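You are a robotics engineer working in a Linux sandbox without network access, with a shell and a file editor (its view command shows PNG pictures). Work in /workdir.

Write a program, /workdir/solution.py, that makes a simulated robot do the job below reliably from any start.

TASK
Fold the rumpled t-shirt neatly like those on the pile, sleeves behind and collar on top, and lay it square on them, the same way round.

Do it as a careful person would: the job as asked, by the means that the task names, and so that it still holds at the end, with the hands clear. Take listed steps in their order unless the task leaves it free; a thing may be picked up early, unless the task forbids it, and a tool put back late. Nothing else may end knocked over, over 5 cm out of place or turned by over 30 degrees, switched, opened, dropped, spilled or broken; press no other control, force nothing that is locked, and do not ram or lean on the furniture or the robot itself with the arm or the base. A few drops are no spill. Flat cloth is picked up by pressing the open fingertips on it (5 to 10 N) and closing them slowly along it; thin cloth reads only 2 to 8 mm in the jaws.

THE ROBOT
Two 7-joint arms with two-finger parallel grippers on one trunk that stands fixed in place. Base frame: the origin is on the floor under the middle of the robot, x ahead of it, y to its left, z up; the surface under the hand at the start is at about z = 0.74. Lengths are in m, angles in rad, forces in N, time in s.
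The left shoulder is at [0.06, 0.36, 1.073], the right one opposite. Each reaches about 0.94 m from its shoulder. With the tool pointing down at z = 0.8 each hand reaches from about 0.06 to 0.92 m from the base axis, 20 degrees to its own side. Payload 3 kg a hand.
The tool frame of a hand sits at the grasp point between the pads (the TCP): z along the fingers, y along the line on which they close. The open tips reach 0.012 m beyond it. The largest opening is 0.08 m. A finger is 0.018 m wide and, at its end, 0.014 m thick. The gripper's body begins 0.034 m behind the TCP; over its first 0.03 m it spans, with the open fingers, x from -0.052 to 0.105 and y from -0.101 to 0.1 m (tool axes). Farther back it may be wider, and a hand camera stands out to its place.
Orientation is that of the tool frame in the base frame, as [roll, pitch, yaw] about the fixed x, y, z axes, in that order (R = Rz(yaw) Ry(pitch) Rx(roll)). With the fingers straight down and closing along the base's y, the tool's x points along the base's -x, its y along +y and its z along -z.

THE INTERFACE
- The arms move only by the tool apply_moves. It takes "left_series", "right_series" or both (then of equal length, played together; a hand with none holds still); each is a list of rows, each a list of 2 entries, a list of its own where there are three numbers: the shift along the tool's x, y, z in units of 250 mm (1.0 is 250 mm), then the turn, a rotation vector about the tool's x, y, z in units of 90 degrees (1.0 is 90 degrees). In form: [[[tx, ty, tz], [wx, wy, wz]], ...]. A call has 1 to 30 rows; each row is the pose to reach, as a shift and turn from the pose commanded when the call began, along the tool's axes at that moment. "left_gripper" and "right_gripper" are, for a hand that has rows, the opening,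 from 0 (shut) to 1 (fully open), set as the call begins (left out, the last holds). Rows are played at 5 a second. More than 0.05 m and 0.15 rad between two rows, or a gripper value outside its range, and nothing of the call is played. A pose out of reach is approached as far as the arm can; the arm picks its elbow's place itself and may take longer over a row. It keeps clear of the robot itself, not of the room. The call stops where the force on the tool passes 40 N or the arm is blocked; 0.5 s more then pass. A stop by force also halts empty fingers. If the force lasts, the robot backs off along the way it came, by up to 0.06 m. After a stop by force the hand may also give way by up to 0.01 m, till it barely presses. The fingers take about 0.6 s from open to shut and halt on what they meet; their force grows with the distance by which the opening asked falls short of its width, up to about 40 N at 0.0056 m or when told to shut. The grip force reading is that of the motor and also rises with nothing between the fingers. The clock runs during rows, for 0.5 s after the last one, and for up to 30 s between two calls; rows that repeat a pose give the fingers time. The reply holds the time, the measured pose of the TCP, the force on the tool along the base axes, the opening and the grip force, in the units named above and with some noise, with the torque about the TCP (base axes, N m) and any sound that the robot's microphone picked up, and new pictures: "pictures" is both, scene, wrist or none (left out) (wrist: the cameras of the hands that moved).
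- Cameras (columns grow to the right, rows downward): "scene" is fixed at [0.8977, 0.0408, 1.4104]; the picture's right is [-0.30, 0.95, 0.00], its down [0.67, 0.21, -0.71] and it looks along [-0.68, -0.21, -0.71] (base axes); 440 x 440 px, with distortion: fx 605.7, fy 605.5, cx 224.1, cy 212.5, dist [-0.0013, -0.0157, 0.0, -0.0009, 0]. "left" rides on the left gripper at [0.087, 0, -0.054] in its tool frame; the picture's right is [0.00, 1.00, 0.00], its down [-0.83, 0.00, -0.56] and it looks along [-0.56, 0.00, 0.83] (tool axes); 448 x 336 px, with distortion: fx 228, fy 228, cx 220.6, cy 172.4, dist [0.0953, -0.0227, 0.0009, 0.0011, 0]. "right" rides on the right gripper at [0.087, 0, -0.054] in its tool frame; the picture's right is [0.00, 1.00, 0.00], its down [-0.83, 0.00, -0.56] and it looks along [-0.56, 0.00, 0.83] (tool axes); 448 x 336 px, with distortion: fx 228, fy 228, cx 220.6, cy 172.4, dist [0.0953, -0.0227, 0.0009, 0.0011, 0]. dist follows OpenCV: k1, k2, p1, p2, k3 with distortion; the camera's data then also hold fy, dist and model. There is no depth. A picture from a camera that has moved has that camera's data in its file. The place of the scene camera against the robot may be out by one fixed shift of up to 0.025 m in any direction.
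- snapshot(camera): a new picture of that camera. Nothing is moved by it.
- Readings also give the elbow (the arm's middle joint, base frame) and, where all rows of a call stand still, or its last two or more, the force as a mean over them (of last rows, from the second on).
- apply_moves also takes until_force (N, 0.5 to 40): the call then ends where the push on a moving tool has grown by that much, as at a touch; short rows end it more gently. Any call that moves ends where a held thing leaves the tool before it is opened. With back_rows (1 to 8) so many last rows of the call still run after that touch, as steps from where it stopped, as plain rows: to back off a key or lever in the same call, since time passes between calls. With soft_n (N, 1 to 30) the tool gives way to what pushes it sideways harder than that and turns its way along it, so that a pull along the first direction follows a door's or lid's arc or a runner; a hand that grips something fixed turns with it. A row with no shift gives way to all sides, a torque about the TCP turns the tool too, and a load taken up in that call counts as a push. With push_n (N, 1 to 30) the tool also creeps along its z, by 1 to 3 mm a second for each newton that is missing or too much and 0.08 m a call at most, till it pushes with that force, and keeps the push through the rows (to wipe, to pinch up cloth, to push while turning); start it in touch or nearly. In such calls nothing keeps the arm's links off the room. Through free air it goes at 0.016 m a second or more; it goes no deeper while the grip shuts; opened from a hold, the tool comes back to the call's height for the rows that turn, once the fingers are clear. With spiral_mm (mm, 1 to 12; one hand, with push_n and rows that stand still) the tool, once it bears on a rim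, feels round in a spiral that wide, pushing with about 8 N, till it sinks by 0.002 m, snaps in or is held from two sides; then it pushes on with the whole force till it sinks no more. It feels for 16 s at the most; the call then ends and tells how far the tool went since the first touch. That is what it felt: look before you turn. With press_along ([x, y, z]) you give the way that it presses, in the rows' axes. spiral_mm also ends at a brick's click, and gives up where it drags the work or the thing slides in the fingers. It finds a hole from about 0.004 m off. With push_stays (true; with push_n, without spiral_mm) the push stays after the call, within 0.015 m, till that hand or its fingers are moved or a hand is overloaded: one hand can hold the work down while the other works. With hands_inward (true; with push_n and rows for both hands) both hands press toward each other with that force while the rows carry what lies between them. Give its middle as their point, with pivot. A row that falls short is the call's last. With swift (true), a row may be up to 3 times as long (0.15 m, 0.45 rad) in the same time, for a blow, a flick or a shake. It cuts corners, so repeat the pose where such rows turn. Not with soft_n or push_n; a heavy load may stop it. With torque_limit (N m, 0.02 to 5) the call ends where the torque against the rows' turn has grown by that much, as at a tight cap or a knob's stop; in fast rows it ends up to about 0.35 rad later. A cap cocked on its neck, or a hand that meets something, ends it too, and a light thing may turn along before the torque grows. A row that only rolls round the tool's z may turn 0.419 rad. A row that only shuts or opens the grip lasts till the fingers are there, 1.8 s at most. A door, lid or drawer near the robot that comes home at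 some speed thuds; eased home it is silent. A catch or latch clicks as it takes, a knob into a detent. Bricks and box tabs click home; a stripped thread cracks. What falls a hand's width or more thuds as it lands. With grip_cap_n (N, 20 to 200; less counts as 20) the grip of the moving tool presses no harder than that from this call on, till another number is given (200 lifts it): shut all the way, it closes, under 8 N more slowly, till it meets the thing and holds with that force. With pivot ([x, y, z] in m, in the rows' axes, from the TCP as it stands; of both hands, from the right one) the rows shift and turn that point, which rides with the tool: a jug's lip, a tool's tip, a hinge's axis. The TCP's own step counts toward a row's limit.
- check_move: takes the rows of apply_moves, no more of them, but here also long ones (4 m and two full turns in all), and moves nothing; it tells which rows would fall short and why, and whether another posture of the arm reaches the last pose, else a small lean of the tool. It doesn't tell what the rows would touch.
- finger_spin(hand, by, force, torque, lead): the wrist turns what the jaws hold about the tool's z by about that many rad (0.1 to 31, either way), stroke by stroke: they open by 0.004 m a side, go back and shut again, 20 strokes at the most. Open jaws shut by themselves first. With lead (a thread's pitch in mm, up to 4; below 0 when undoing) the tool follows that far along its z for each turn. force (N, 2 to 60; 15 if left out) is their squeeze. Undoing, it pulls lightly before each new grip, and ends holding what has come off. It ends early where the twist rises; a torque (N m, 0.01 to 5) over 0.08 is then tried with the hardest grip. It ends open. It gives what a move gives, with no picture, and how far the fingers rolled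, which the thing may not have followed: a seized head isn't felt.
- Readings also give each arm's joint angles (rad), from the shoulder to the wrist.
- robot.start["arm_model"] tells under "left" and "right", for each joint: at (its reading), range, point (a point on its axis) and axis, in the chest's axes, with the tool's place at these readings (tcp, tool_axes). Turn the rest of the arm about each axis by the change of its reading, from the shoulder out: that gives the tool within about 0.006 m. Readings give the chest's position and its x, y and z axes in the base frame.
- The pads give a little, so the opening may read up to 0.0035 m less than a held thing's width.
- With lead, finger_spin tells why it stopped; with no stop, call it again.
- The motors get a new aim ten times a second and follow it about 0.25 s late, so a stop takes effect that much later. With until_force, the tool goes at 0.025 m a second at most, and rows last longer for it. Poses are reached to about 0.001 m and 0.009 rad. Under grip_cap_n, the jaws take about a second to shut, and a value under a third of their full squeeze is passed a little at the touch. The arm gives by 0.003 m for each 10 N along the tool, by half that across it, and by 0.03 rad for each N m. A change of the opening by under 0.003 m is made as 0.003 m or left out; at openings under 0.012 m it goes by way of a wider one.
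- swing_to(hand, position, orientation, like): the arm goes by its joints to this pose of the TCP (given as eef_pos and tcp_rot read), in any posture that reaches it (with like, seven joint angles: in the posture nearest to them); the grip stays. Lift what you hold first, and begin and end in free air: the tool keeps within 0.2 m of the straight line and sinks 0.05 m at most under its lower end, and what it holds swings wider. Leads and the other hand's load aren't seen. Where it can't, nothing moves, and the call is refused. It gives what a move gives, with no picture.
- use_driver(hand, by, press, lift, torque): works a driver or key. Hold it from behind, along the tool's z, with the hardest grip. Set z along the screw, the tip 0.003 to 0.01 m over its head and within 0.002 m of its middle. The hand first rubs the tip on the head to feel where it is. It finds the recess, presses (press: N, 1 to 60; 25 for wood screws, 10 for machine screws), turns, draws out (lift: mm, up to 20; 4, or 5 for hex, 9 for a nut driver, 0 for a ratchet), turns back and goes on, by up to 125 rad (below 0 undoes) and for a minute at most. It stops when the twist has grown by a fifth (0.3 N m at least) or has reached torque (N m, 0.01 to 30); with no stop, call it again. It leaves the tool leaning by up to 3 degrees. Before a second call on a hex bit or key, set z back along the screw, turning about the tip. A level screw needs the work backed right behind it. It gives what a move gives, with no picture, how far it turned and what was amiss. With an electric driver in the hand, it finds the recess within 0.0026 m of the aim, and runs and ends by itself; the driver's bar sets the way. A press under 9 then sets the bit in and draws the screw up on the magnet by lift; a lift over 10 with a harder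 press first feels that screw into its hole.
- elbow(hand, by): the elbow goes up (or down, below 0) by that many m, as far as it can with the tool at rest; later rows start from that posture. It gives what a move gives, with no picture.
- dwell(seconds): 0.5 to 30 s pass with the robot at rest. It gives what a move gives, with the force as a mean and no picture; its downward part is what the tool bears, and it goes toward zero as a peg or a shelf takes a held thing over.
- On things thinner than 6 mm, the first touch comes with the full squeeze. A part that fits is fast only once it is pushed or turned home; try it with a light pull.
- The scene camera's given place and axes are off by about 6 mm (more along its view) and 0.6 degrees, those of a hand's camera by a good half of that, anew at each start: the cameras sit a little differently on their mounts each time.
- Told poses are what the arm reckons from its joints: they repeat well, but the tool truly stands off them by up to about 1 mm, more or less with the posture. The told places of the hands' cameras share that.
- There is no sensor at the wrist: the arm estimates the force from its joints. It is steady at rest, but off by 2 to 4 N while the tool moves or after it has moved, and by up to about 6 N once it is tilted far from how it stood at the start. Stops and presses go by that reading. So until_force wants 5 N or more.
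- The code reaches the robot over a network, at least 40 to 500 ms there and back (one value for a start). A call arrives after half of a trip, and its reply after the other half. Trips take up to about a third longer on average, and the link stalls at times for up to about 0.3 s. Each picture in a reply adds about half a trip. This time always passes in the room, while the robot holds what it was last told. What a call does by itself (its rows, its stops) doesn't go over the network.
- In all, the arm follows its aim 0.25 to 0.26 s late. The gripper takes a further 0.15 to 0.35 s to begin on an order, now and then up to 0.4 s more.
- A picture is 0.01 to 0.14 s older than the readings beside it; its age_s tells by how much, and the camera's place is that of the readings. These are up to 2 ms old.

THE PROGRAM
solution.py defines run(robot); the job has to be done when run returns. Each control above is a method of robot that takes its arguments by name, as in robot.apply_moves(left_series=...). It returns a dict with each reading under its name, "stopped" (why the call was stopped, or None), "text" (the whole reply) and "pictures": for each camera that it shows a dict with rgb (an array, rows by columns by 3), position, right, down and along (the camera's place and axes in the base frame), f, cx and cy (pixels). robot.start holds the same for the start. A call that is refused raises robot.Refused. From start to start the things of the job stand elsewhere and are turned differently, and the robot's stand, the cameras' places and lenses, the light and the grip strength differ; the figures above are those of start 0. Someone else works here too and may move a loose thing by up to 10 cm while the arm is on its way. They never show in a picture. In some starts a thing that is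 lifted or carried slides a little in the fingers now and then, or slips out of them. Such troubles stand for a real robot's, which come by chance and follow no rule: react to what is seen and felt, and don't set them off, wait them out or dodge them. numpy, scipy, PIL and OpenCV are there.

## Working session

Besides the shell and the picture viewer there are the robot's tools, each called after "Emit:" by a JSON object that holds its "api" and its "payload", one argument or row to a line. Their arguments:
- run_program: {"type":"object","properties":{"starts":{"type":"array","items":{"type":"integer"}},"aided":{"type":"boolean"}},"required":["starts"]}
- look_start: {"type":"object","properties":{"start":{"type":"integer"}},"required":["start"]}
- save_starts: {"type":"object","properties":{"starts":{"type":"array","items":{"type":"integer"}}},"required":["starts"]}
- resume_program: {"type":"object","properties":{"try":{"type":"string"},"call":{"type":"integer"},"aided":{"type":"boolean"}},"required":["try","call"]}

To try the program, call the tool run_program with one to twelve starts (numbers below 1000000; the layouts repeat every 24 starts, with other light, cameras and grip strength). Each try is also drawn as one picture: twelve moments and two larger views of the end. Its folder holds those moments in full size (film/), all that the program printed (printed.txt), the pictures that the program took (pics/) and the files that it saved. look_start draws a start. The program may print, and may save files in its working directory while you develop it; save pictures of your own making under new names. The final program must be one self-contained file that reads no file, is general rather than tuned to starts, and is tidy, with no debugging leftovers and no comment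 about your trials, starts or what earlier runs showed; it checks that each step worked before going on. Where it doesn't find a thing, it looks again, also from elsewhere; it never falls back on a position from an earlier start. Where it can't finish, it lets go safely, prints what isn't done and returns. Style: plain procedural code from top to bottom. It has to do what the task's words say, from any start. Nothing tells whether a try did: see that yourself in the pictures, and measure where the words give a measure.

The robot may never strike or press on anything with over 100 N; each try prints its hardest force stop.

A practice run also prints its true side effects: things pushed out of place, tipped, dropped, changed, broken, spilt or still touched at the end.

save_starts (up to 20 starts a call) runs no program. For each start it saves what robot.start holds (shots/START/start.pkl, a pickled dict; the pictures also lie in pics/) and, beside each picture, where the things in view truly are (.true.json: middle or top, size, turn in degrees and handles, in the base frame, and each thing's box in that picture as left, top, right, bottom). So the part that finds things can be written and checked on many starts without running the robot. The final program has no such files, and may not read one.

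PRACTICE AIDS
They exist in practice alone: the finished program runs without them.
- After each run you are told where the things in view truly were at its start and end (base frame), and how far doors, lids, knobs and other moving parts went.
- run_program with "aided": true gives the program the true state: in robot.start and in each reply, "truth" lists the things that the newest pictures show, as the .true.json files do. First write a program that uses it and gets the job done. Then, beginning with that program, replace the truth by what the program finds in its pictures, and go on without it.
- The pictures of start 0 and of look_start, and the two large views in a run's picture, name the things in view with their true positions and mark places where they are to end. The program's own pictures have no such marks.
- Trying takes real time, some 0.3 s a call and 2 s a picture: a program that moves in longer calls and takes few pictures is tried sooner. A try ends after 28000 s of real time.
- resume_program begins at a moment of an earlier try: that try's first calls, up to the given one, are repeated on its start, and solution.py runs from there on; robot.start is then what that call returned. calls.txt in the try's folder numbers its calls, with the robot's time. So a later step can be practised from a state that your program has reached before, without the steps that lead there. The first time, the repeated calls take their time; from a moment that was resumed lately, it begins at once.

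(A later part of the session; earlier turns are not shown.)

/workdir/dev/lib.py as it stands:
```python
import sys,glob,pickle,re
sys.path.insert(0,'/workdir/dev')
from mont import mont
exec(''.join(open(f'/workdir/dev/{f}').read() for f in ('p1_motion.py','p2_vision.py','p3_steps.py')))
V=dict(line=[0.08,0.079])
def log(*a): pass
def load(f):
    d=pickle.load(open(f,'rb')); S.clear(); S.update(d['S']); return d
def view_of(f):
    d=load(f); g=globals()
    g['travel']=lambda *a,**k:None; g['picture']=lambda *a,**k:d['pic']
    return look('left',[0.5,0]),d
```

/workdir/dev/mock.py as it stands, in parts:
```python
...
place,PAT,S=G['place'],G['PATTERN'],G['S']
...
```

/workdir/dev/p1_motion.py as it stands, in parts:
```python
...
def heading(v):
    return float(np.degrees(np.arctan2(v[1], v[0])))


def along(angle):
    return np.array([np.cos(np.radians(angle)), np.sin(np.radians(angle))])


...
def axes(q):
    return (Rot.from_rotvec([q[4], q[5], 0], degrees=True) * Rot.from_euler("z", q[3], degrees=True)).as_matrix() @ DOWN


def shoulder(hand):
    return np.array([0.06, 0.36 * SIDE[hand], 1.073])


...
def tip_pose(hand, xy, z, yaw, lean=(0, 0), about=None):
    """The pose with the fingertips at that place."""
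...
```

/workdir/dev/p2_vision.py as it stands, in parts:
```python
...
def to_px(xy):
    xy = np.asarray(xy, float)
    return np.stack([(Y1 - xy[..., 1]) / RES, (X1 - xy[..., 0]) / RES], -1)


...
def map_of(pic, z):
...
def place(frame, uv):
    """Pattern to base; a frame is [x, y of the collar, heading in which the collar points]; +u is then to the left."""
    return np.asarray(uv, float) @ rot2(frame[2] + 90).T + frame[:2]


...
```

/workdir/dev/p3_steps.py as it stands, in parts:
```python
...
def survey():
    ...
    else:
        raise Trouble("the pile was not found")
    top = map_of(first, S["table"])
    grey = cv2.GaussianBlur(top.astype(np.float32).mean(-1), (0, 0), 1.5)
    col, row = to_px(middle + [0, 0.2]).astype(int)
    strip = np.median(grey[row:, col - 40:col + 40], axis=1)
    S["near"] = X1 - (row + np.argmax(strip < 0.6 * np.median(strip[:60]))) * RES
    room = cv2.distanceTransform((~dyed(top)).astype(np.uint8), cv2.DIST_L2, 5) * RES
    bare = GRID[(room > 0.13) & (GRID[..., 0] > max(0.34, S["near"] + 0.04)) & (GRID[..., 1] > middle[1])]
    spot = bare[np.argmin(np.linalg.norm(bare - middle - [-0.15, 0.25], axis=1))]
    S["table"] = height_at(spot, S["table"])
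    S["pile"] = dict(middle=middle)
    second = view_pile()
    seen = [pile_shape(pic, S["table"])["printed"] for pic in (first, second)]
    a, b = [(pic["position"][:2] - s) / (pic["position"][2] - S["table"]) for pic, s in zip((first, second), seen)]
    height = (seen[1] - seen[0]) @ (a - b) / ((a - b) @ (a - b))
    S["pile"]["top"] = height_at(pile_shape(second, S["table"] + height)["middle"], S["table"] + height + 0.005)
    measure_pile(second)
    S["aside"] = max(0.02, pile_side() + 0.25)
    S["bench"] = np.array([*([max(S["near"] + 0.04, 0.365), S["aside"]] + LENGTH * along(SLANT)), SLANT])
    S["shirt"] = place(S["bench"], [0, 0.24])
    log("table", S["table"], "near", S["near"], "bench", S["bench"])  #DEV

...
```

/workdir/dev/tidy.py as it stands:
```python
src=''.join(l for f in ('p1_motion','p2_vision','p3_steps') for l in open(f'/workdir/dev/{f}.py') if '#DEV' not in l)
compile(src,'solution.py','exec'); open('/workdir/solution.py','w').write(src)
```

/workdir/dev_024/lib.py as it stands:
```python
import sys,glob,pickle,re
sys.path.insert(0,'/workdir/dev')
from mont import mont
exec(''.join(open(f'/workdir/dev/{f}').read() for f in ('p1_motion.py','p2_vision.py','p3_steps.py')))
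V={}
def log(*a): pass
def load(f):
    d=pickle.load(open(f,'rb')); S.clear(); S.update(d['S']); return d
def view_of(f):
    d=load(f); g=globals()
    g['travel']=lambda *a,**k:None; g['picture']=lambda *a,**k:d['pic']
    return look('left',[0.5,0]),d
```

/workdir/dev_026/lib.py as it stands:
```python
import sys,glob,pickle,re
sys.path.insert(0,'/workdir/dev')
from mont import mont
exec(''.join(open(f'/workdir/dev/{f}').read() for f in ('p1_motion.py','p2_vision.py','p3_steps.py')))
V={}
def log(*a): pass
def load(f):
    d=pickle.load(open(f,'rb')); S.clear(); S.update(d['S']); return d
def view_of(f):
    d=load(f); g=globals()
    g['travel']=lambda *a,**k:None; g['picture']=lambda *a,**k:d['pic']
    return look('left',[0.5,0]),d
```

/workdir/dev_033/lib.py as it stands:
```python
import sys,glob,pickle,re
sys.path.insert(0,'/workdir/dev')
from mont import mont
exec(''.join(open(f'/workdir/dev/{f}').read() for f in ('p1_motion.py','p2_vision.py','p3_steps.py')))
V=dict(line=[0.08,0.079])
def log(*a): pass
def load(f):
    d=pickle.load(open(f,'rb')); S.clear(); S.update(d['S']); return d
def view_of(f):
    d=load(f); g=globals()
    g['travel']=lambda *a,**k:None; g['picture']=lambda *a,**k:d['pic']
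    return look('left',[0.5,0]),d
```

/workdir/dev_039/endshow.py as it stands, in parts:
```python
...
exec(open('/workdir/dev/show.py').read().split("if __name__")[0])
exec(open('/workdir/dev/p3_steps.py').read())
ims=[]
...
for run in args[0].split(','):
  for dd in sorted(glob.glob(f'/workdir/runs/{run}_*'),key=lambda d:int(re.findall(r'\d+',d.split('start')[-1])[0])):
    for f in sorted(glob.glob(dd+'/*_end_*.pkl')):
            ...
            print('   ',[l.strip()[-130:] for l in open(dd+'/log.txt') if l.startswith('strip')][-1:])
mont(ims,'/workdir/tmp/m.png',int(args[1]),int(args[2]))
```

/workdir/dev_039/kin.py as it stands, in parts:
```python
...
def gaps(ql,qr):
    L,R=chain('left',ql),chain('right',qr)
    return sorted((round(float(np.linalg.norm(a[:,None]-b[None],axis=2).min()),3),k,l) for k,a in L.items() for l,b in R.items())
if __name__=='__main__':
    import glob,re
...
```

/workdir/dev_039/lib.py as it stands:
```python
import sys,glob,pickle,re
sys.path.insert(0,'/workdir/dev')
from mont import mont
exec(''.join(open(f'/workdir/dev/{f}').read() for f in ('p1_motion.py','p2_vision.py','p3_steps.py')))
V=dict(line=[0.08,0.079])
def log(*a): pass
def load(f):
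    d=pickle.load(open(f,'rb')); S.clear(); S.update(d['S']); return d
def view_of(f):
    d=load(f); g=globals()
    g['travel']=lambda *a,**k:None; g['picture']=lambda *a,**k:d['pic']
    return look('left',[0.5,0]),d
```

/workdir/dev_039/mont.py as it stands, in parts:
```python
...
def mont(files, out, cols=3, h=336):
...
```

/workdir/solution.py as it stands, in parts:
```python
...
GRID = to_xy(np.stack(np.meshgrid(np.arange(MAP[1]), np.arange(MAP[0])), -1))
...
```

```bash
cd /workdir; cat > tmp/t13.py <<'E'
import sys; sys.argv=['x']
exec(open('/workdir/dev/lib.py').read()); import kin
PILES={4:(.437,-.242),6:(.537,-.192),8:(.437,-.292),11:(.437,-.192),12:(.487,-.192),17:(.437,-.492),21:(.487,-.242),13:(.587,-.342)}
for k,p in PILES.items():
    pile=np.array([p[0]+.1145,p[1],0]); outward=34*along(heading(pile[:2]-shoulder('left')[:2])-90); level=-26*along(0); top=.798
    for taut in (0,.004):
        out=[]
        for v,up,lean in ((.008,.255,outward),(.004,.208,outward),(.108,.109,outward),(.195,.036,level),(.212,.02,level),(.212,.12,level)):
            l=tip_pose('left',place(pile,[.035+taut,v]),top+up,-90,lean); r=tip_pose('right',place(pile,[-.035-taut,v]),top+up,90,22*along(0))
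            out.append((kin.gaps(kin.ik('left',l[:3],axes(l)),kin.ik('right',r[:3],axes(r)))[0][0],np.round(r[4:]).astype(int).tolist()))
        print(k,taut,out)
E
python3 tmp/t13.py
```

```text
4 0 [(0.127, [22, 0]), (0.127, [22, 0]), (0.127, [22, 0]), (0.124, [19, 11]), (0.122, [18, 14]), (0.123, [18, 13])]
4 0.004 [(0.134, [22, 0]), (0.134, [22, 0]), (0.134, [22, 0]), (0.132, [19, 11]), (0.13, [18, 14]), (0.131, [19, 13])]
6 0 [(0.123, [22, 0]), (0.123, [22, 0]), (0.123, [22, 0]), (0.129, [22, 0]), (0.129, [22, 0]), (0.129, [22, 0])]
6 0.004 [(0.131, [22, 0]), (0.131, [22, 0]), (0.131, [22, 0]), (0.137, [22, 0]), (0.137, [22, 0]), (0.137, [22, 0])]
8 0 [(0.127, [22, 0]), (0.127, [22, 0]), (0.128, [22, 0]), (0.126, [21, 9]), (0.125, [21, 13]), (0.125, [21, 12])]
8 0.004 [(0.135, [22, 0]), (0.135, [22, 0]), (0.136, [22, 0]), (0.134, [21, 9]), (0.134, [21, 13]), (0.133, [21, 11])]
11 0 [(0.126, [22, 0]), (0.126, [22, 0]), (0.126, [22, 0]), (0.123, [18, 8]), (0.12, [16, 13]), (0.121, [17, 11])]
11 0.004 [(0.133, [22, 0]), (0.133, [22, 0]), (0.134, [22, 0]), (0.131, [18, 9]), (0.128, [16, 13]), (0.129, [17, 12])]
12 0 [(0.124, [22, 0]), (0.124, [22, 0]), (0.125, [22, 0]), (0.129, [22, 0]), (0.129, [22, 0]), (0.129, [22, 0])]
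12 0.004 [(0.132, [22, 0]), (0.132, [22, 0]), (0.132, [22, 0]), (0.136, [22, 0]), (0.137, [22, 0]), (0.137, [22, 0])]
17 0 [(0.155, [22, 0]), (0.155, [22, 0]), (0.132, [22, 0]), (0.13, [22, 0]), (0.129, [22, 0]), (0.129, [22, 0])]
17 0.004 [(0.161, [22, 0]), (0.162, [22, 0]), (0.138, [22, 0]), (0.137, [22, 0]), (0.137, [22, 0]), (0.137, [22, 0])]
21 0 [(0.125, [22, 0]), (0.125, [22, 0]), (0.126, [22, 0]), (0.129, [22, 0]), (0.129, [22, 0]), (0.129, [22, 0])]
21 0.004 [(0.133, [22, 0]), (0.133, [22, 0]), (0.134, [22, 0]), (0.137, [22, 0]), (0.137, [22, 0]), (0.137, [22, 0])]
13 0 [(0.134, [22, 0]), (0.134, [22, 0]), (0.126, [22, 0]), (0.129, [22, 0]), (0.129, [22, 0]), (0.129, [22, 0])]
13 0.004 [(0.141, [22, 0]), (0.141, [22, 0]), (0.134, [22, 0]), (0.137, [22, 0]), (0.137, [22, 0]), (0.137, [22, 0])]
```

```bash
cd /workdir; python3 - <<'E'
p='dev/p3_steps.py'; s=open(p).read()
a='''    bare = GRID[(room > 0.13) & (GRID[..., 0] > max(0.34, S["near"] + 0.04)) & (GRID[..., 1] > middle[1])]
'''
b='''    bare = GRID[(room > 0.13) & (GRID[..., 0] > max(0.34, S["near"] + 0.04)) & (GRID[..., 1] > middle[1]) & (GRID[..., 1] < 0.2)]
'''
assert a in s; open(p,'w').write(s.replace(a,b))
E
python3 dev/tidy.py; python3 dev/mock.py 1,11,17 | cut -c1-200; cp solution.py final_a.py; sed -n '/^def lay_on_pile/,$p' solution.py
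```

```text
1 t 295 ['Untangling the shirt', 'Turning the shirt face up', 'Laying the shirt out by it', 'Folding the shirt', 'On the pile: 16.0 x 19.0 c', 'Not done: the shirt lies f']
11 t 272 ['Untangling the shirt', 'Turning the shirt face up', 'Laying the shirt out by it', 'Folding the shirt', 'On the pile: 16.0 x 19.2 c', 'Not done: the shirt lies f']
   
    GAP (0.133, 'hand', 'hand') ['lay_on_pile']
    GAP (0.128, 'hand', 'hand') ['lay_on_pile']
    GAP (0.128, 'hand', 'hand') ['let_go', 'lay_on_pile']
17 t 297 ['Untangling the shirt', 'Turning the shirt face up', 'Laying the shirt out by it', 'Folding the shirt', 'On the pile: 16.0 x 19.0 c', 'Not done: the shirt lies f']
   
    GAP (0.134, 'cam', 'cam') ['pinch', 'lay_on_pile']
    GAP (0.134, 'cam', 'cam') ['elbow', 'drop_elbow', 'pinch']
def lay_on_pile(frame, outline):
    """Lifts the strip by its middle, so that it hangs in two, and lays it on the pile with the collar's half on top."""
    measure_pile(view_pile())
    pile, top, fold, last = pile_frame(), S["pile"]["top"], FOLDED + 0.001, FOLDED - 0.017
    frame = np.array([*place(frame, [crossing(unplace(frame, outline), 1, fold).mean(), 0]), frame[2]])
    outward = 34 * along(heading(pile[:2] - shoulder("left")[:2]) - 90)
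    apart, level = -26 * along(frame[2]), -26 * along(pile[2])

    # The hands lean apart to make room, and draw the cloth between them taut once they have it.
    def pair(frame, v, z, left_lean, right_lean=22, taut=0.004):
        return {"left": tip_pose("left", place(frame, [left_u + taut, v]), z, frame[2] - 90, left_lean),
                "right": tip_pose("right", place(frame, [-0.035 - taut, v]), z, frame[2] + 90, right_lean * along(frame[2]))}

    # They pinch well inside the edges, where they hold the folded sides shut; the left one goes farther out
    # only where its arm would be too short to bring the collar to the pile's far edge.
    for left_u in (0.035, 0.045, 0.055, 0.06):
        poses = ((v, pair(pile, v, top + 0.208, outward)["left"]) for v in np.arange(0.004, 0.14, 0.002))
        first = next((v for v, q in poses if in_reach("left", q) and lean_of(q) < 68), 0.14)
        if first < 0.015:
            break
    pinch(pair(frame, fold, S["table"], apart, 27, 0), 0.06, 0.02)
    through([pair(frame, fold - on, S["table"] + up, apart, 27)
             for on, up in ((0, 0.015), (0.10, 0.135), (0.16, 0.245), (0.12, 0.33))], step=0.025)
    check_hold(HANDS)
    S["pile"]["covered"] = True
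    through([pair(pile, first + 0.004, top + 0.255, outward)], step=0.025, hold=3)
    check_hold(HANDS)
    path = ((first, 0.208, outward), ((first + last) / 2, 0.109, outward), (last - 0.017, 0.036, level), (last, 0.02, level))
    through([pair(pile, v, top + up, lean) for v, up, lean in path], step=0.025)
    let_go(HANDS, 0.036)


def creased_area(pic, z, outline, off):
    """How much of the folded shirt's plain top, outside the collar and the print, shows the shading of creases."""
    top = map_of(pic, z)
    collar = place(pile_frame(), off + [[-0.072, -0.05], [0.072, -0.05], [0.072, 0.045], [0, 0.075], [-0.072, 0.045]])
    plain = (shrunk(raster(outline) & dyed(top), 0.008) & ~raster(collar)).astype(np.float32)
    shade = top[..., 1:].astype(np.float32).sum(-1) * plain
    fine, broad = (cv2.GaussianBlur(shade, (0, 0), s) / (cv2.GaussianBlur(plain, (0, 0), s) + 1e-6) for s in (1, 4))
    return (plain * (abs(fine - broad) > 0.05 * broad)).sum() * RES ** 2


def lies_square():
    """Whether the shirt lies smooth and square on the pile, with its print over the print below."""
    pic, pile = view_pile(), S["pile"]
    z = pile["top"] + 0.02
    outline, seen = pile_shape(pic, z)["outline"], pile_shape(pic, z + 0.008)
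    uv = unplace(pile_frame(), outline)
    off = unplace(pile_frame(), seen["printed"]) - unplace(pile_frame(), pile["printed"]) + [0, 0.02]
    shown, creased = seen["print_area"] / pile["print_area"], creased_area(pic, z, outline, off)
    print(f"On the pile: {100 * np.ptp(uv[:, 0]):.1f} x {100 * np.ptp(uv[:, 1]):.1f} cm, {100 * off[0]:.1f} cm to the left, "
          f"{100 * off[1]:.1f} cm short, {shown:.0%} of the print shows, {1e4 * creased:.0f} square cm creased.")
    return (abs(uv[:, 0]).max() < 0.112 and np.ptp(uv[:, 0]) < 0.208 and -0.015 < uv[:, 1].min() and abs(uv[:, 1].max() - FOLDED) < 0.016
            and abs(off[0]) < 0.017 and abs(off[1]) < 0.021 and shown > 0.87 and creased < 0.0019)


# ---------------------------------------------------------------- the whole job

LAST_REFOLD, GIVE_UP = 700, 1500        # robot time (s) after which an untidy fold is left as it is, and after which all ends


def clear_pile():
    """Takes the shirt off the pile again, if it is felt to lie there."""
    pile = S["pile"]
    travel({"left": parking("left"), "right": above_things("right")})
    if height_at(pile["middle"], pile["top"] + 0.03) > pile["top"] + 0.003:
        pinch({"right": tip_pose("right", pile["middle"], pile["top"] + 0.01, 0)}, 0.05, 0.035)
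        move({"right": raised(at("right"), 0.42)})
        draw_out("right")
        check_hold(["right"])
        let_go(["right"])
        S["shirt"] = at("right")[:2] + [0, 0.18]
    pile["covered"] = False


def set_down():
    """Gets the shirt out of the hands and onto the table after a step has gone wrong."""
    holding = sorted((hand for hand in HANDS if holds(hand) and at(hand)[2] > S["table"] + 0.07), key=lambda hand: -at(hand)[2])
    try:
        if holding:
            play({OTHER[holding[0]]: [at(OTHER[holding[0]])] * 4}, {OTHER[holding[0]]: 1})
            travel({OTHER[holding[0]]: parking(OTHER[holding[0]])})
            draw_out(holding[0])
    except Trouble:
        pass
    go({hand: above_things(hand) for hand in HANDS}, grip={hand: 0.5 for hand in HANDS}, wait=5)


def job():
    """Spreads, folds and piles the shirt; it begins again where a step fails or the result is not neat."""
    survey()
    done = []
    while len(done) < 80 and S["now"]["clock"] < GIVE_UP:
        try:
            if S["pile"].get("covered"):
                clear_pile()
            view = find_shirt()
            fit = fit_pattern(view["outline"])
            face_up = shows_print(view, fit)
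            frame = flat_frame(view, fit) if face_up else None
            if frame is None:
                spread(view, fit, face_up, done)
                continue
            done.append("fold")
            print("Folding the shirt")
            lay_on_pile(*fold_sides(frame, view["outline"]))
            if lies_square():
                return "The shirt lies folded on the pile."
            if S["now"]["clock"] > LAST_REFOLD:
                return "Not done: the shirt lies folded on the pile, but not quite neatly."
        except Trouble as trouble:
            print("Trying again:", trouble)
            done.append("trouble")
            set_down()
    return "Not done: the shirt could not be folded and piled."


def run(robot):
    S.update(robot=robot, now=robot.start, table=0.74, aside=0.0)
    S["aim"] = {hand: measured(hand) for hand in HANDS}
    try:
        outcome = job()
    except (Trouble, robot.Refused) as trouble:
        outcome = f"Not done: the shirt is not folded and piled, because {trouble}."
    for hand in HANDS:
        go({hand: [above_things(hand), parking(hand)]}, grip={hand: 1})
    print(outcome)
```

Emit:
{"api": "run_program", "payload": {
  "starts": [240,241,242,243,244,245,246,247,248,249,250,251],
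  "aided": false
}}

```text
start 240: the program ran to its end; ended at 280 s after 112 calls; force stops 1, the hardest at 40 N; side effects: none; picture: runs/040_start240/film.png
truly, at the start (base frame, m): teal t-shirt middle [0.524, -0.056, 0.77], its own corners (two of the hem, then the upper outer ends) [[0.49, -0.042, 0.741], [0.503, 0.015, 0.742], [0.482, -0.021, 0.763], [0.558, -0.059, 0.741]], the middle of its top edge [0.561, 0.005, 0.742], 20% lying open; folded teal t-shirt middle [0.487, -0.442, 0.792], turned -90.0 degrees; folded teal t-shirt middle [0.5, -0.443, 0.771], turned -89.0 degrees; folded teal t-shirt middle [0.491, -0.44, 0.75], turned -91.0 degrees
truly, at the end (base frame, m): teal t-shirt middle [0.479, -0.447, 0.818], its own corners (two of the hem, then the upper outer ends) [[0.557, -0.421, 0.819], [0.521, -0.51, 0.81], [0.545, -0.42, 0.815], [0.525, -0.502, 0.829]], the middle of its top edge [0.595, -0.433, 0.804], 27% lying open; folded teal t-shirt middle [0.487, -0.442, 0.792], turned -90.0 degrees; folded teal t-shirt middle [0.5, -0.443, 0.771], turned -89.0 degrees; folded teal t-shirt middle [0.491, -0.44, 0.75], turned -91.0 degrees
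Untangling the shirt
Laying the shirt out by its shoulders
Folding the shirt
On the pile: 18.5 x 21.0 cm, 0.4 cm to the left, -0.1 cm short, 95% of the print shows, 10 square cm creased.
The shirt lies folded on the pile.

start 241: the program ran to its end; ended at 301 s after 105 calls; force stops 0; side effects: none; picture: runs/040_start241/film.png
truly, at the start (base frame, m): teal t-shirt middle [0.63, 0.047, 0.77], its own corners (two of the hem, then the upper outer ends) [[0.593, 0.047, 0.741], [0.585, 0.105, 0.742], [0.578, 0.064, 0.763], [0.662, 0.057, 0.741]], the middle of its top edge [0.642, 0.118, 0.743], 21% lying open; folded teal t-shirt middle [0.587, -0.442, 0.792], turned -90.0 degrees; folded teal t-shirt middle [0.6, -0.443, 0.771], turned -89.0 degrees; folded teal t-shirt middle [0.591, -0.44, 0.75], turned -91.0 degrees
truly, at the end (base frame, m): teal t-shirt middle [0.572, -0.442, 0.817], its own corners (two of the hem, then the upper outer ends) [[0.648, -0.404, 0.804], [0.632, -0.504, 0.812], [0.616, -0.423, 0.813], [0.636, -0.466, 0.817]], the middle of its top edge [0.679, -0.442, 0.806], 29% lying open; folded teal t-shirt middle [0.587, -0.442, 0.792], turned -90.0 degrees; folded teal t-shirt middle [0.6, -0.443, 0.771], turned -89.0 degrees
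Untangling the shirt
Laying the shirt out by its shoulders
Folding the shirt
On the pile: 20.0 x 21.8 cm, -0.1 cm to the left, 0.6 cm short, 93% of the print shows, 7 square cm creased.
The shirt lies folded on the pile.

start 242: the program ran to its end; ended at 321 s after 122 calls; force stops 0; side effects: none; picture: runs/040_start242/film.png
truly, at the start (base frame, m): teal t-shirt middle [0.656, 0.012, 0.77], its own corners (two of the hem, then the upper outer ends) [[0.62, 0.009, 0.741], [0.604, 0.065, 0.742], [0.603, 0.023, 0.763], [0.687, 0.027, 0.741]], the middle of its top edge [0.66, 0.084, 0.743], 21% lying open; folded teal t-shirt middle [0.587, -0.442, 0.792], turned -90.0 degrees; folded teal t-shirt middle [0.6, -0.443, 0.771], turned -89.0 degrees; folded teal t-shirt middle [0.591, -0.44, 0.75], turned -91.0 degrees
truly, at the end (base frame, m): teal t-shirt middle [0.573, -0.444, 0.817], its own corners (two of the hem, then the upper outer ends) [[0.649, -0.377, 0.809], [0.64, -0.494, 0.804], [0.621, -0.42, 0.808], [0.634, -0.456, 0.816]], the middle of its top edge [0.673, -0.446, 0.805], 29% lying open; folded teal t-shirt middle [0.587, -0.442, 0.792], turned -90.0 degrees; folded teal t-shirt middle [0.6, -0.443, 0.771], turned -89.0 degrees; folded teal t-shirt middle [0.591, -0.44, 0.75], turned -91.0 degrees
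Untangling the shirt
Laying the shirt out by its hem
Laying the shirt out by its shoulders
Folding the shirt
On the pile: 20.2 x 20.8 cm, -1.1 cm to the left, 0.2 cm short, 91% of the print shows, 12 square cm creased.
The shirt lies folded on the pile.

start 243: the program ran to its end; ended at 452 s after 174 calls; force stops 0; side effects: none; picture: runs/040_start243/film.png
truly, at the start (base frame, m): teal t-shirt middle [0.593, 0.082, 0.77], its own corners (two of the hem, then the upper outer ends) [[0.561, 0.1, 0.741], [0.581, 0.155, 0.742], [0.556, 0.122, 0.763], [0.626, 0.075, 0.741]], the middle of its top edge [0.638, 0.138, 0.743], 21% lying open; folded teal t-shirt middle [0.487, -0.342, 0.792], turned -90.0 degrees; folded teal t-shirt middle [0.5, -0.343, 0.771], turned -89.0 degrees; folded teal t-shirt middle [0.491, -0.34, 0.75], turned -91.0 degrees
truly, at the end (base frame, m): teal t-shirt middle [0.475, -0.341, 0.816], its own corners (two of the hem, then the upper outer ends) [[0.539, -0.275, 0.808], [0.538, -0.348, 0.812], [0.525, -0.303, 0.818], [0.541, -0.362, 0.816]], the middle of its top edge [0.593, -0.344, 0.805], 29% lying open; folded teal t-shirt middle [0.487, -0.342, 0.792], turned -90.0 degrees; folded teal t-shirt middle [0.5, -0.343, 0.771], turned -89.0 degrees; folded teal t-shirt middle [0.491, -0.34, 0.75], turned -91.0 degrees
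Untangling the shirt
Turning the shirt face up
Turning the shirt face up
Laying the shirt out by its shoulders
Folding the shirt
On the pile: 19.8 x 22.6 cm, -1.2 cm to the left, 0.2 cm short, 95% of the print shows, 5 square cm creased.
The shirt lies folded on the pile.

start 244: the program ran to its end; ended at 285 s after 101 calls; force stops 0; side effects: none; picture: runs/040_start244/film.png
truly, at the start (base frame, m): teal t-shirt middle [0.529, 0.201, 0.77], its own corners (two of the hem, then the upper outer ends) [[0.492, 0.204, 0.741], [0.487, 0.262, 0.742], [0.478, 0.221, 0.763], [0.562, 0.21, 0.741]], the middle of its top edge [0.545, 0.271, 0.743], 21% lying open; folded teal t-shirt middle [0.437, -0.242, 0.792], turned -90.0 degrees; folded teal t-shirt middle [0.45, -0.243, 0.771], turned -89.0 degrees; folded teal t-shirt middle [0.441, -0.24, 0.75], turned -91.0 degrees
truly, at the end (base frame, m): teal t-shirt middle [0.428, -0.25, 0.819], its own corners (two of the hem, then the upper outer ends) [[0.507, -0.193, 0.809], [0.508, -0.288, 0.811], [0.496, -0.235, 0.815], [0.463, -0.286, 0.826]], the middle of its top edge [0.538, -0.244, 0.804], 27% lying open; folded teal t-shirt middle [0.437, -0.242, 0.792], turned -90.0 degrees; folded teal t-shirt middle [0.45, -0.243, 0.771], turned -89.0 degrees; folded teal t-shirt middle [0.441, -0.24, 0.75], turned -91.0 degrees
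Untangling the shirt
Laying the shirt out by its shoulders
Folding the shirt
On the pile: 18.9 x 21.1 cm, -0.1 cm to the left, 1.1 cm short, 98% of the print shows, 6 square cm creased.
The shirt lies folded on the pile.

start 245: the program ran to its end; ended at 330 s after 136 calls; force stops 3, the hardest at 40 N; side effects: none; picture: runs/040_start245/film.png
truly, at the start (base frame, m): teal t-shirt middle [0.623, 0.12, 0.77], its own corners (two of the hem, then the upper outer ends) [[0.588, 0.13, 0.741], [0.595, 0.189, 0.742], [0.578, 0.151, 0.763], [0.657, 0.121, 0.741]], the middle of its top edge [0.654, 0.185, 0.743], 21% lying open; folded teal t-shirt middle [0.537, -0.292, 0.792], turned -90.0 degrees; folded teal t-shirt middle [0.55, -0.293, 0.771], turned -89.0 degrees; folded teal t-shirt middle [0.541, -0.29, 0.75], turned -91.0 degrees
truly, at the end (base frame, m): teal t-shirt middle [0.526, -0.29, 0.815], its own corners (two of the hem, then the upper outer ends) [[0.609, -0.247, 0.815], [0.61, -0.358, 0.815], [0.577, -0.253, 0.816], [0.589, -0.307, 0.821]], the middle of its top edge [0.64, -0.278, 0.804], 28% lying open; folded teal t-shirt middle [0.537, -0.292, 0.792], turned -90.0 degrees; folded teal t-shirt middle [0.55, -0.293, 0.771], turned -89.0 degrees; folded teal t-shirt middle [0.541, -0.29, 0.75], turned -91.0 degrees
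Untangling the shirt
Turning the shirt face up
Laying the shirt out by its shoulders
Folding the shirt
On the pile: 20.8 x 22.0 cm, 0.3 cm to the left, 1.5 cm short, 91% of the print shows, 7 square cm creased.
The shirt lies folded on the pile.

start 246: the program ran to its end; ended at 325 s after 119 calls; force stops 0; side effects: none; picture: runs/040_start246/film.png
truly, at the start (base frame, m): teal t-shirt middle [0.577, 0.275, 0.77], its own corners (two of the hem, then the upper outer ends) [[0.548, 0.298, 0.741], [0.577, 0.349, 0.742], [0.546, 0.32, 0.763], [0.609, 0.264, 0.741]], the middle of its top edge [0.63, 0.324, 0.743], 21% lying open; folded teal t-shirt middle [0.537, -0.192, 0.792], turned -90.0 degrees; folded teal t-shirt middle [0.55, -0.193, 0.771], turned -89.0 degrees; folded teal t-shirt middle [0.541, -0.19, 0.75], turned -91.0 degrees
truly, at the end (base frame, m): teal t-shirt middle [0.524, -0.191, 0.816], its own corners (two of the hem, then the upper outer ends) [[0.596, -0.123, 0.807], [0.601, -0.245, 0.813], [0.567, -0.173, 0.807], [0.593, -0.209, 0.816]], the middle of its top edge [0.637, -0.191, 0.804], 29% lying open
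Untangling the shirt
Turning the shirt face up
Laying the shirt out by its shoulders
Folding the shirt
On the pile: 20.0 x 21.8 cm, -0.4 cm to the left, 0.9 cm short, 92% of the print shows, 10 square cm creased.
The shirt lies folded on the pile.

start 247: the program ran to its end; ended at 706 s after 274 calls; force stops 3, the hardest at 40 N; side effects: none; picture: runs/040_start247/film.png
truly, at the start (base frame, m): teal t-shirt middle [0.565, -0.057, 0.77], its own corners (two of the hem, then the upper outer ends) [[0.529, -0.053, 0.741], [0.525, 0.006, 0.742], [0.515, -0.035, 0.763], [0.598, -0.049, 0.741]], the middle of its top edge [0.584, 0.013, 0.743], 21% lying open; folded teal t-shirt middle [0.487, -0.442, 0.792], turned -90.0 degrees; folded teal t-shirt middle [0.5, -0.443, 0.771], turned -89.0 degrees; folded teal t-shirt middle [0.491, -0.44, 0.75], turned -91.0 degrees
truly, at the end (base frame, m): teal t-shirt middle [0.474, -0.438, 0.816], its own corners (two of the hem, then the upper outer ends) [[0.549, -0.417, 0.81], [0.55, -0.492, 0.81], [0.547, -0.442, 0.806], [0.538, -0.484, 0.827]], the middle of its top edge [0.585, -0.432, 0.804], 28% lying open; folded teal t-shirt middle [0.487, -0.442, 0.792], turned -90.0 degrees; folded teal t-shirt middle [0.5, -0.443, 0.771], turned -89.0 degrees; folded teal t-shirt middle [0.491, -0.44, 0.75], turned -91.0 degrees
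Untangling the shirt
Turning the shirt face up
Turning the shirt face up
Laying the shirt out by its shoulders
Laying the shirt out by its hem
Folding the shirt
On the pile: 19.2 x 23.8 cm, 1.1 cm to the left, 1.2 cm short, 85% of the print shows, 16 square cm creased.
Untangling the shirt
Laying the shirt out by its shoulders
Folding the shirt
On the pile: 20.8 x 22.8 cm, 1.7 cm to the left, 0.5 cm short, 85% of the print shows, 14 square cm creased.
Not done: the shirt lies folded on the pile, but not quite neatly.

start 248: the program ran to its end; ended at 449 s after 169 calls; force stops 1, the hardest at 40 N; side effects: none; picture: runs/040_start248/film.png
truly, at the start (base frame, m): teal t-shirt middle [0.534, 0.105, 0.77], its own corners (two of the hem, then the upper outer ends) [[0.499, 0.116, 0.741], [0.507, 0.174, 0.742], [0.489, 0.136, 0.763], [0.568, 0.105, 0.741]], the middle of its top edge [0.566, 0.169, 0.742], 21% lying open; folded teal t-shirt middle [0.437, -0.292, 0.792], turned -90.0 degrees; folded teal t-shirt middle [0.45, -0.293, 0.771], turned -89.0 degrees; folded teal t-shirt middle [0.441, -0.29, 0.75], turned -91.0 degrees
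truly, at the end (base frame, m): teal t-shirt middle [0.427, -0.292, 0.815], its own corners (two of the hem, then the upper outer ends) [[0.494, -0.255, 0.806], [0.514, -0.33, 0.812], [0.47, -0.278, 0.809], [0.504, -0.316, 0.822]], the middle of its top edge [0.538, -0.292, 0.804], 28% lying open; folded teal t-shirt middle [0.437, -0.292, 0.792], turned -90.0 degrees; folded teal t-shirt middle [0.45, -0.293, 0.771], turned -89.0 degrees; folded teal t-shirt middle [0.441, -0.29, 0.75], turned -91.0 degrees
Untangling the shirt
Turning the shirt face up
Laying the shirt out by its hem
Turning the shirt face up
Laying the shirt out by its shoulders
Folding the shirt
On the pile: 19.9 x 21.9 cm, 0.2 cm to the left, 0.5 cm short, 93% of the print shows, 7 square cm creased.
The shirt lies folded on the pile.

start 249: the program ran to its end; ended at 731 s after 285 calls; force stops 0; side effects: none; picture: runs/040_start249/film.png
truly, at the start (base frame, m): teal t-shirt middle [0.537, 0.245, 0.77], its own corners (two of the hem, then the upper outer ends) [[0.501, 0.251, 0.741], [0.501, 0.309, 0.742], [0.488, 0.269, 0.763], [0.571, 0.25, 0.741]], the middle of its top edge [0.56, 0.313, 0.743], 21% lying open; folded teal t-shirt middle [0.537, -0.192, 0.792], turned -90.0 degrees; folded teal t-shirt middle [0.55, -0.193, 0.771], turned -89.0 degrees; folded teal t-shirt middle [0.541, -0.19, 0.75], turned -91.0 degrees
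truly, at the end (base frame, m): teal t-shirt middle [0.531, -0.196, 0.816], its own corners (two of the hem, then the upper outer ends) [[0.625, -0.129, 0.81], [0.617, -0.242, 0.811], [0.621, -0.198, 0.811], [0.564, -0.227, 0.818]], the middle of its top edge [0.641, -0.18, 0.804], 28% lying open
Untangling the shirt
Turning the shirt face up
Turning the shirt face up
Laying the shirt out by its hem
Laying the shirt out by its shoulders
Folding the shirt
On the pile: 21.0 x 21.6 cm, 0.3 cm to the left, -0.2 cm short, 91% of the print shows, 18 square cm creased.
Untangling the shirt
Turning the shirt face up
Laying the shirt out by its shoulders
Folding the shirt
On the pile: 20.4 x 21.7 cm, 0.0 cm to the left, 1.0 cm short, 91% of the print shows, 6 square cm creased.
The shirt lies folded on the pile.

start 250: the program ran to its end; ended at 302 s after 117 calls; force stops 0; side effects: none; picture: runs/040_start250/film.png
truly, at the start (base frame, m): teal t-shirt middle [0.648, 0.15, 0.77], its own corners (two of the hem, then the upper outer ends) [[0.616, 0.168, 0.741], [0.636, 0.223, 0.742], [0.611, 0.19, 0.763], [0.681, 0.143, 0.741]], the middle of its top edge [0.693, 0.206, 0.742], 21% lying open; folded teal t-shirt middle [0.537, -0.292, 0.792], turned -90.0 degrees; folded teal t-shirt middle [0.55, -0.293, 0.771], turned -89.0 degrees; folded teal t-shirt middle [0.541, -0.29, 0.75], turned -91.0 degrees
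truly, at the end (base frame, m): teal t-shirt middle [0.523, -0.291, 0.816], its own corners (two of the hem, then the upper outer ends) [[0.603, -0.255, 0.814], [0.599, -0.346, 0.808], [0.57, -0.266, 0.81], [0.596, -0.325, 0.813]], the middle of its top edge [0.637, -0.286, 0.804], 28% lying open; folded teal t-shirt middle [0.537, -0.292, 0.792], turned -90.0 degrees; folded teal t-shirt middle [0.55, -0.293, 0.771], turned -89.0 degrees; folded teal t-shirt middle [0.541, -0.29, 0.75], turned -91.0 degrees
Untangling the shirt
Turning the shirt face up
Laying the shirt out by its shoulders
Folding the shirt
On the pile: 19.3 x 22.2 cm, 0.6 cm to the left, 0.8 cm short, 94% of the print shows, 8 square cm creased.
The shirt lies folded on the pile.

start 251: the program ran to its end; ended at 652 s after 245 calls; force stops 0; side effects: none; picture: runs/040_start251/film.png
truly, at the start (base frame, m): teal t-shirt middle [0.544, 0.29, 0.77], its own corners (two of the hem, then the upper outer ends) [[0.511, 0.304, 0.741], [0.525, 0.361, 0.742], [0.503, 0.326, 0.763], [0.578, 0.286, 0.741]], the middle of its top edge [0.583, 0.35, 0.743], 21% lying open; folded teal t-shirt middle [0.437, -0.192, 0.792], turned -90.0 degrees; folded teal t-shirt middle [0.45, -0.193, 0.771], turned -89.0 degrees; folded teal t-shirt middle [0.441, -0.19, 0.75], turned -91.0 degrees
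truly, at the end (base frame, m): teal t-shirt middle [0.42, -0.196, 0.815], its own corners (two of the hem, then the upper outer ends) [[0.503, -0.145, 0.811], [0.508, -0.259, 0.804], [0.472, -0.17, 0.811], [0.472, -0.23, 0.816]], the middle of its top edge [0.534, -0.183, 0.804], 28% lying open; folded teal t-shirt middle [0.437, -0.192, 0.792], turned -90.0 degrees; folded teal t-shirt middle [0.45, -0.193, 0.771], turned -89.0 degrees
Untangling the shirt
Turning the shirt face up
Turning the shirt face up
Laying the shirt out by its shoulders
Folding the shirt
On the pile: 21.2 x 22.0 cm, -0.7 cm to the left, 1.0 cm short, 91% of the print shows, 14 square cm creased.
Untangling the shirt
Laying the shirt out by its shoulders
Folding the shirt
On the pile: 19.8 x 21.8 cm, 0.1 cm to the left, 1.9 cm short, 91% of the print shows, 7 square cm creased.
The shirt lies folded on the pile.
```

```bash
cd /workdir; cat > dev/fin.py <<'E'
"""fin.py RUN[,RUN] COLS PX: top views of every placement, from pics/, with the true pile outline"""
import sys,json; args=sys.argv[1:]; sys.argv=['x']
exec(open('/workdir/dev/lib.py').read())
from PIL import Image
PILES={}
for ks,p in (((0,7),(.487,-.442)),((1,2,23),(.587,-.442)),((3,),(.487,-.342)),((4,),(.437,-.242)),((5,10,15,19,22),(.537,-.292)),((6,9,16),(.537,-.192)),((8,),(.437,-.292)),((11,),(.437,-.192)),((12,),(.487,-.192)),((13,),(.587,-.342)),((14,20),(.537,-.392)),((17,),(.437,-.492)),((18,),(.637,-.392)),((21,),(.487,-.242))):
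    for k in ks: PILES[k]=np.array(p)
def getpic(f):
    j=json.load(open(f[:-4]+'.json')); d={k:np.array(v) if isinstance(v,list) else v for k,v in j.items()}; d['rgb']=np.array(Image.open(f).convert('RGB')); return d
def pile_pics(dd):
    s=int(dd.split('start')[-1]); c=PILES[s%24]
    P=[(f,getpic(f)) for f in sorted(glob.glob(dd+'/pics/*_right.png'))[1:]]
    return s,c,[(f,p) for f,p in P if abs(p['position'][2]-1.19)<0.02 and abs(p['position'][1]-c[1])<0.04]
if __name__=='__main__':
  ims=[]
  for run in args[0].split(','):
    for dd in sorted(glob.glob(f'/workdir/runs/{run}_*')):
        s,c,P=pile_pics(dd)
        for f,p in (P[2::2] if len(args)<4 else P[:1]+P[2::2]):
            top=map_of(p,0.815); k=3; cc=to_px(c).astype(int)
            im=cv2.resize(top[cc[1]-75:cc[1]+75,cc[0]-72:cc[0]+72],None,fx=k,fy=k,interpolation=cv2.INTER_CUBIC)
            im=np.clip(im*(235/max(np.percentile(im,85),60)),0,255).astype(np.uint8)[:,:,::-1].copy()
            Q=lambda xy:((to_px(xy)-cc+[72,75]+0.5)*k).astype(np.int32)
            cv2.polylines(im,[Q(c+np.array([[-.1145,-.0945],[.1145,-.0945],[.1145,.0945],[-.1145,.0945]]))],True,(0,0,255),1)
            cv2.putText(im,f"{s} {f.split('/')[-1][:3]}",(2,22),0,0.8,(0,0,255),2)
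            ims.append(cv2.resize(im,None,fx=int(args[2])/450,fy=int(args[2])/450,interpolation=cv2.INTER_AREA))
  mont(ims,'/workdir/tmp/m.png',int(args[1]),int(args[2]))
E
python3 dev/fin.py 040 5 380
```

```text
(no output)
```

View /workdir/tmp/m.png

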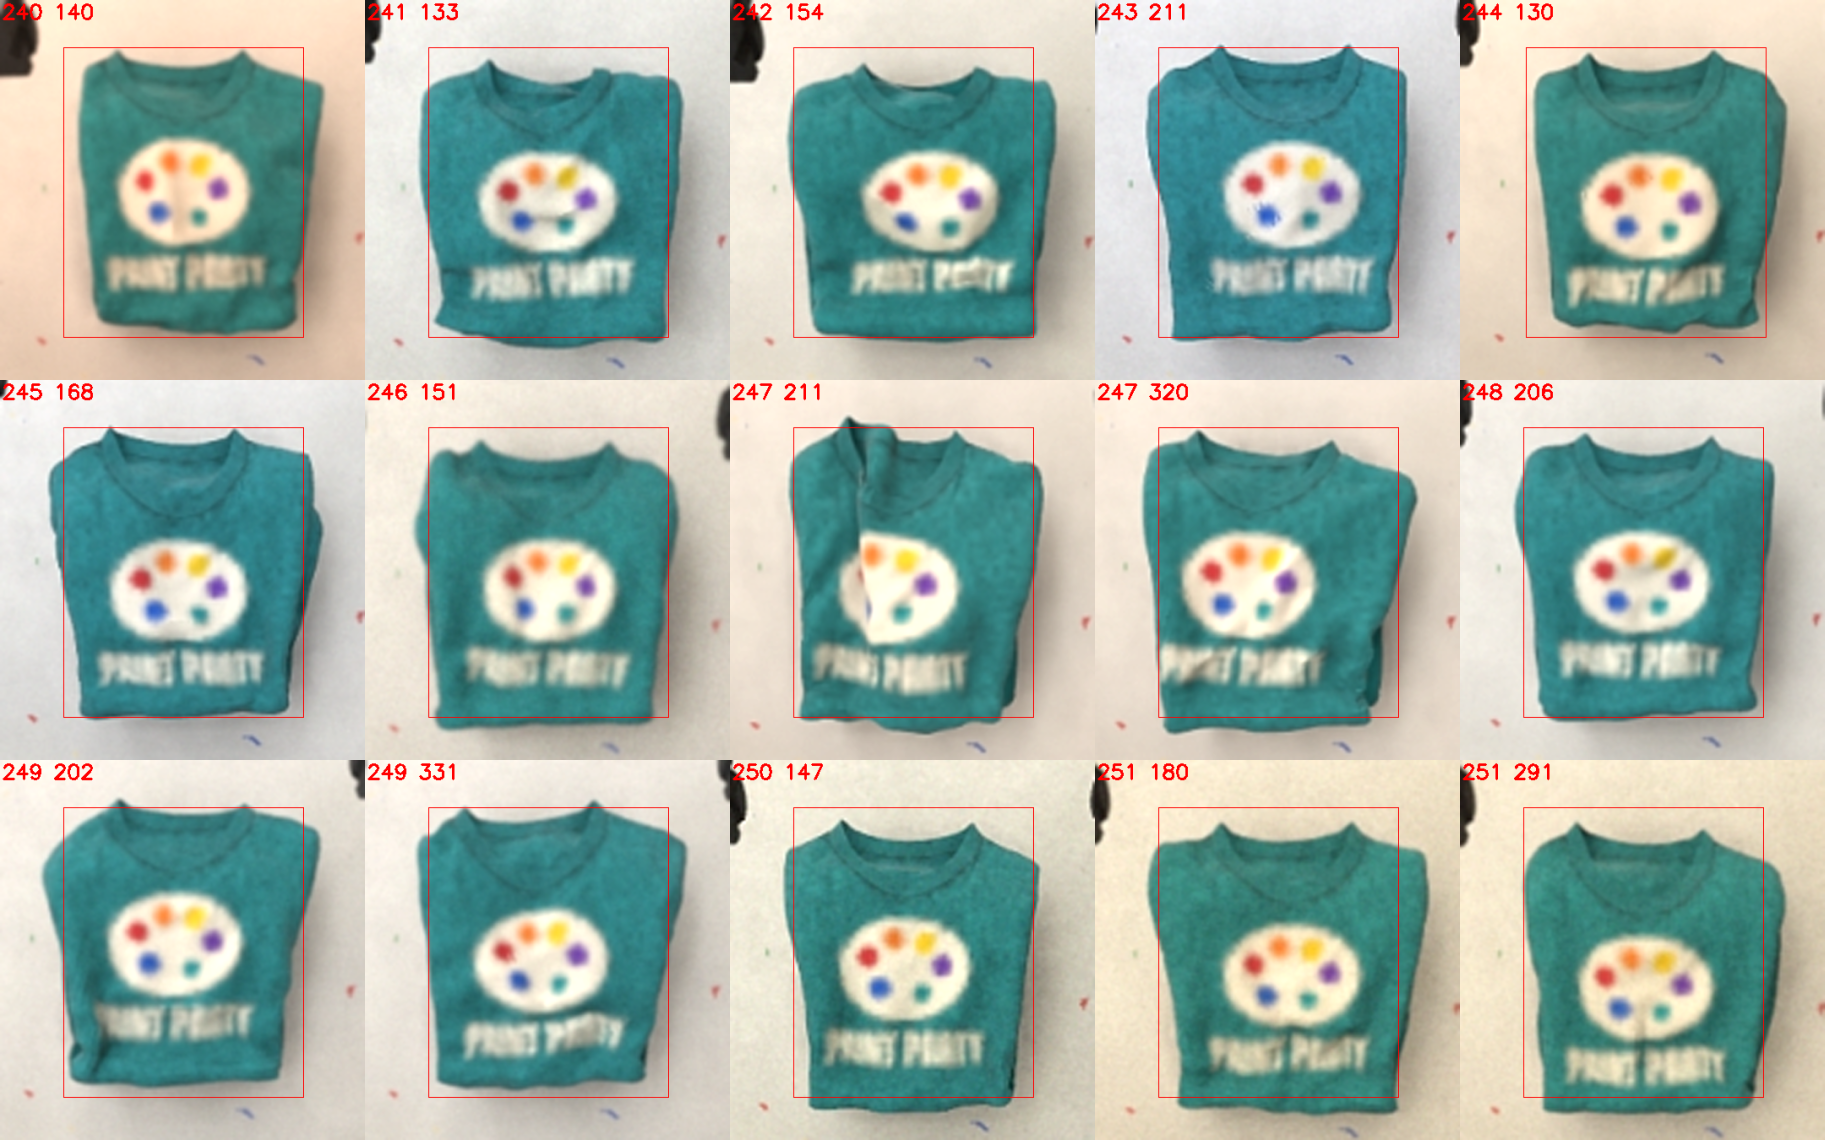

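View /workdir/runs/040_start245/film.png

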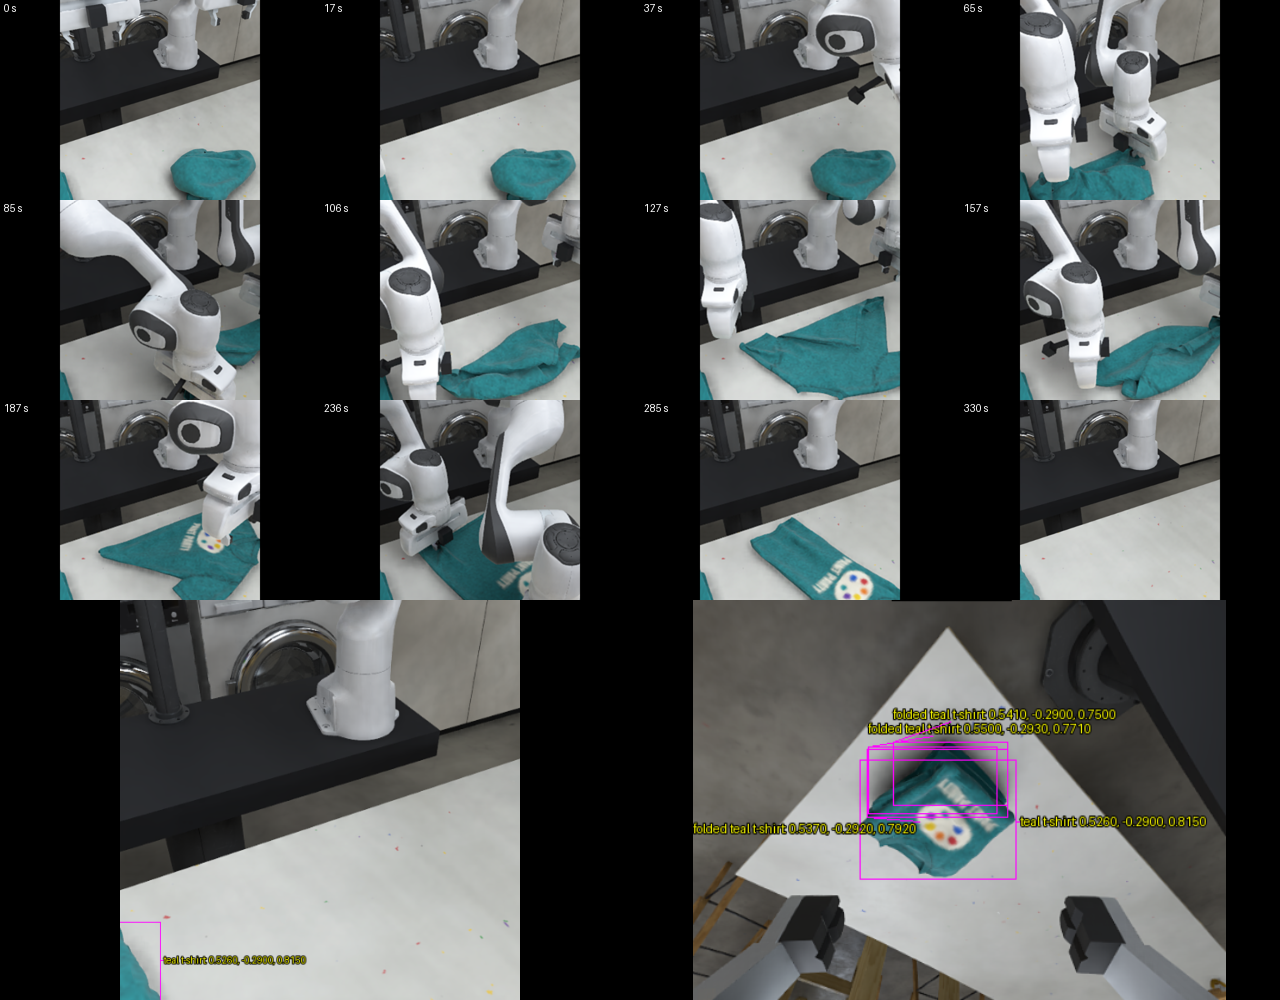

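```bash
cd /workdir; ls runs/040_start245/film; python3 -c "
from PIL import Image; import glob
for f in sorted(glob.glob('runs/040_start245/film/*'))[-3:]: print(f,Image.open(f).size)
print(Image.open('runs/040_start245/film.png').size)"; for d in runs/040_*; do grep -v 'apply_moves$\|snapshot$\|swing_to$\|elbow$' $d/calls.txt | head -5; done
```

```text
00_0s.png
01_17s.png
02_37s.png
03_65s.png
04_85s.png
05_106s.png
06_127s.png
07_157s.png
08_187s.png
09_236s.png
10_285s.png
11_330s.png
runs/040_start245/film/09_236s.png (640, 400)
runs/040_start245/film/10_285s.png (640, 400)
runs/040_start245/film/11_330s.png (640, 400)
(1280, 1000)
```

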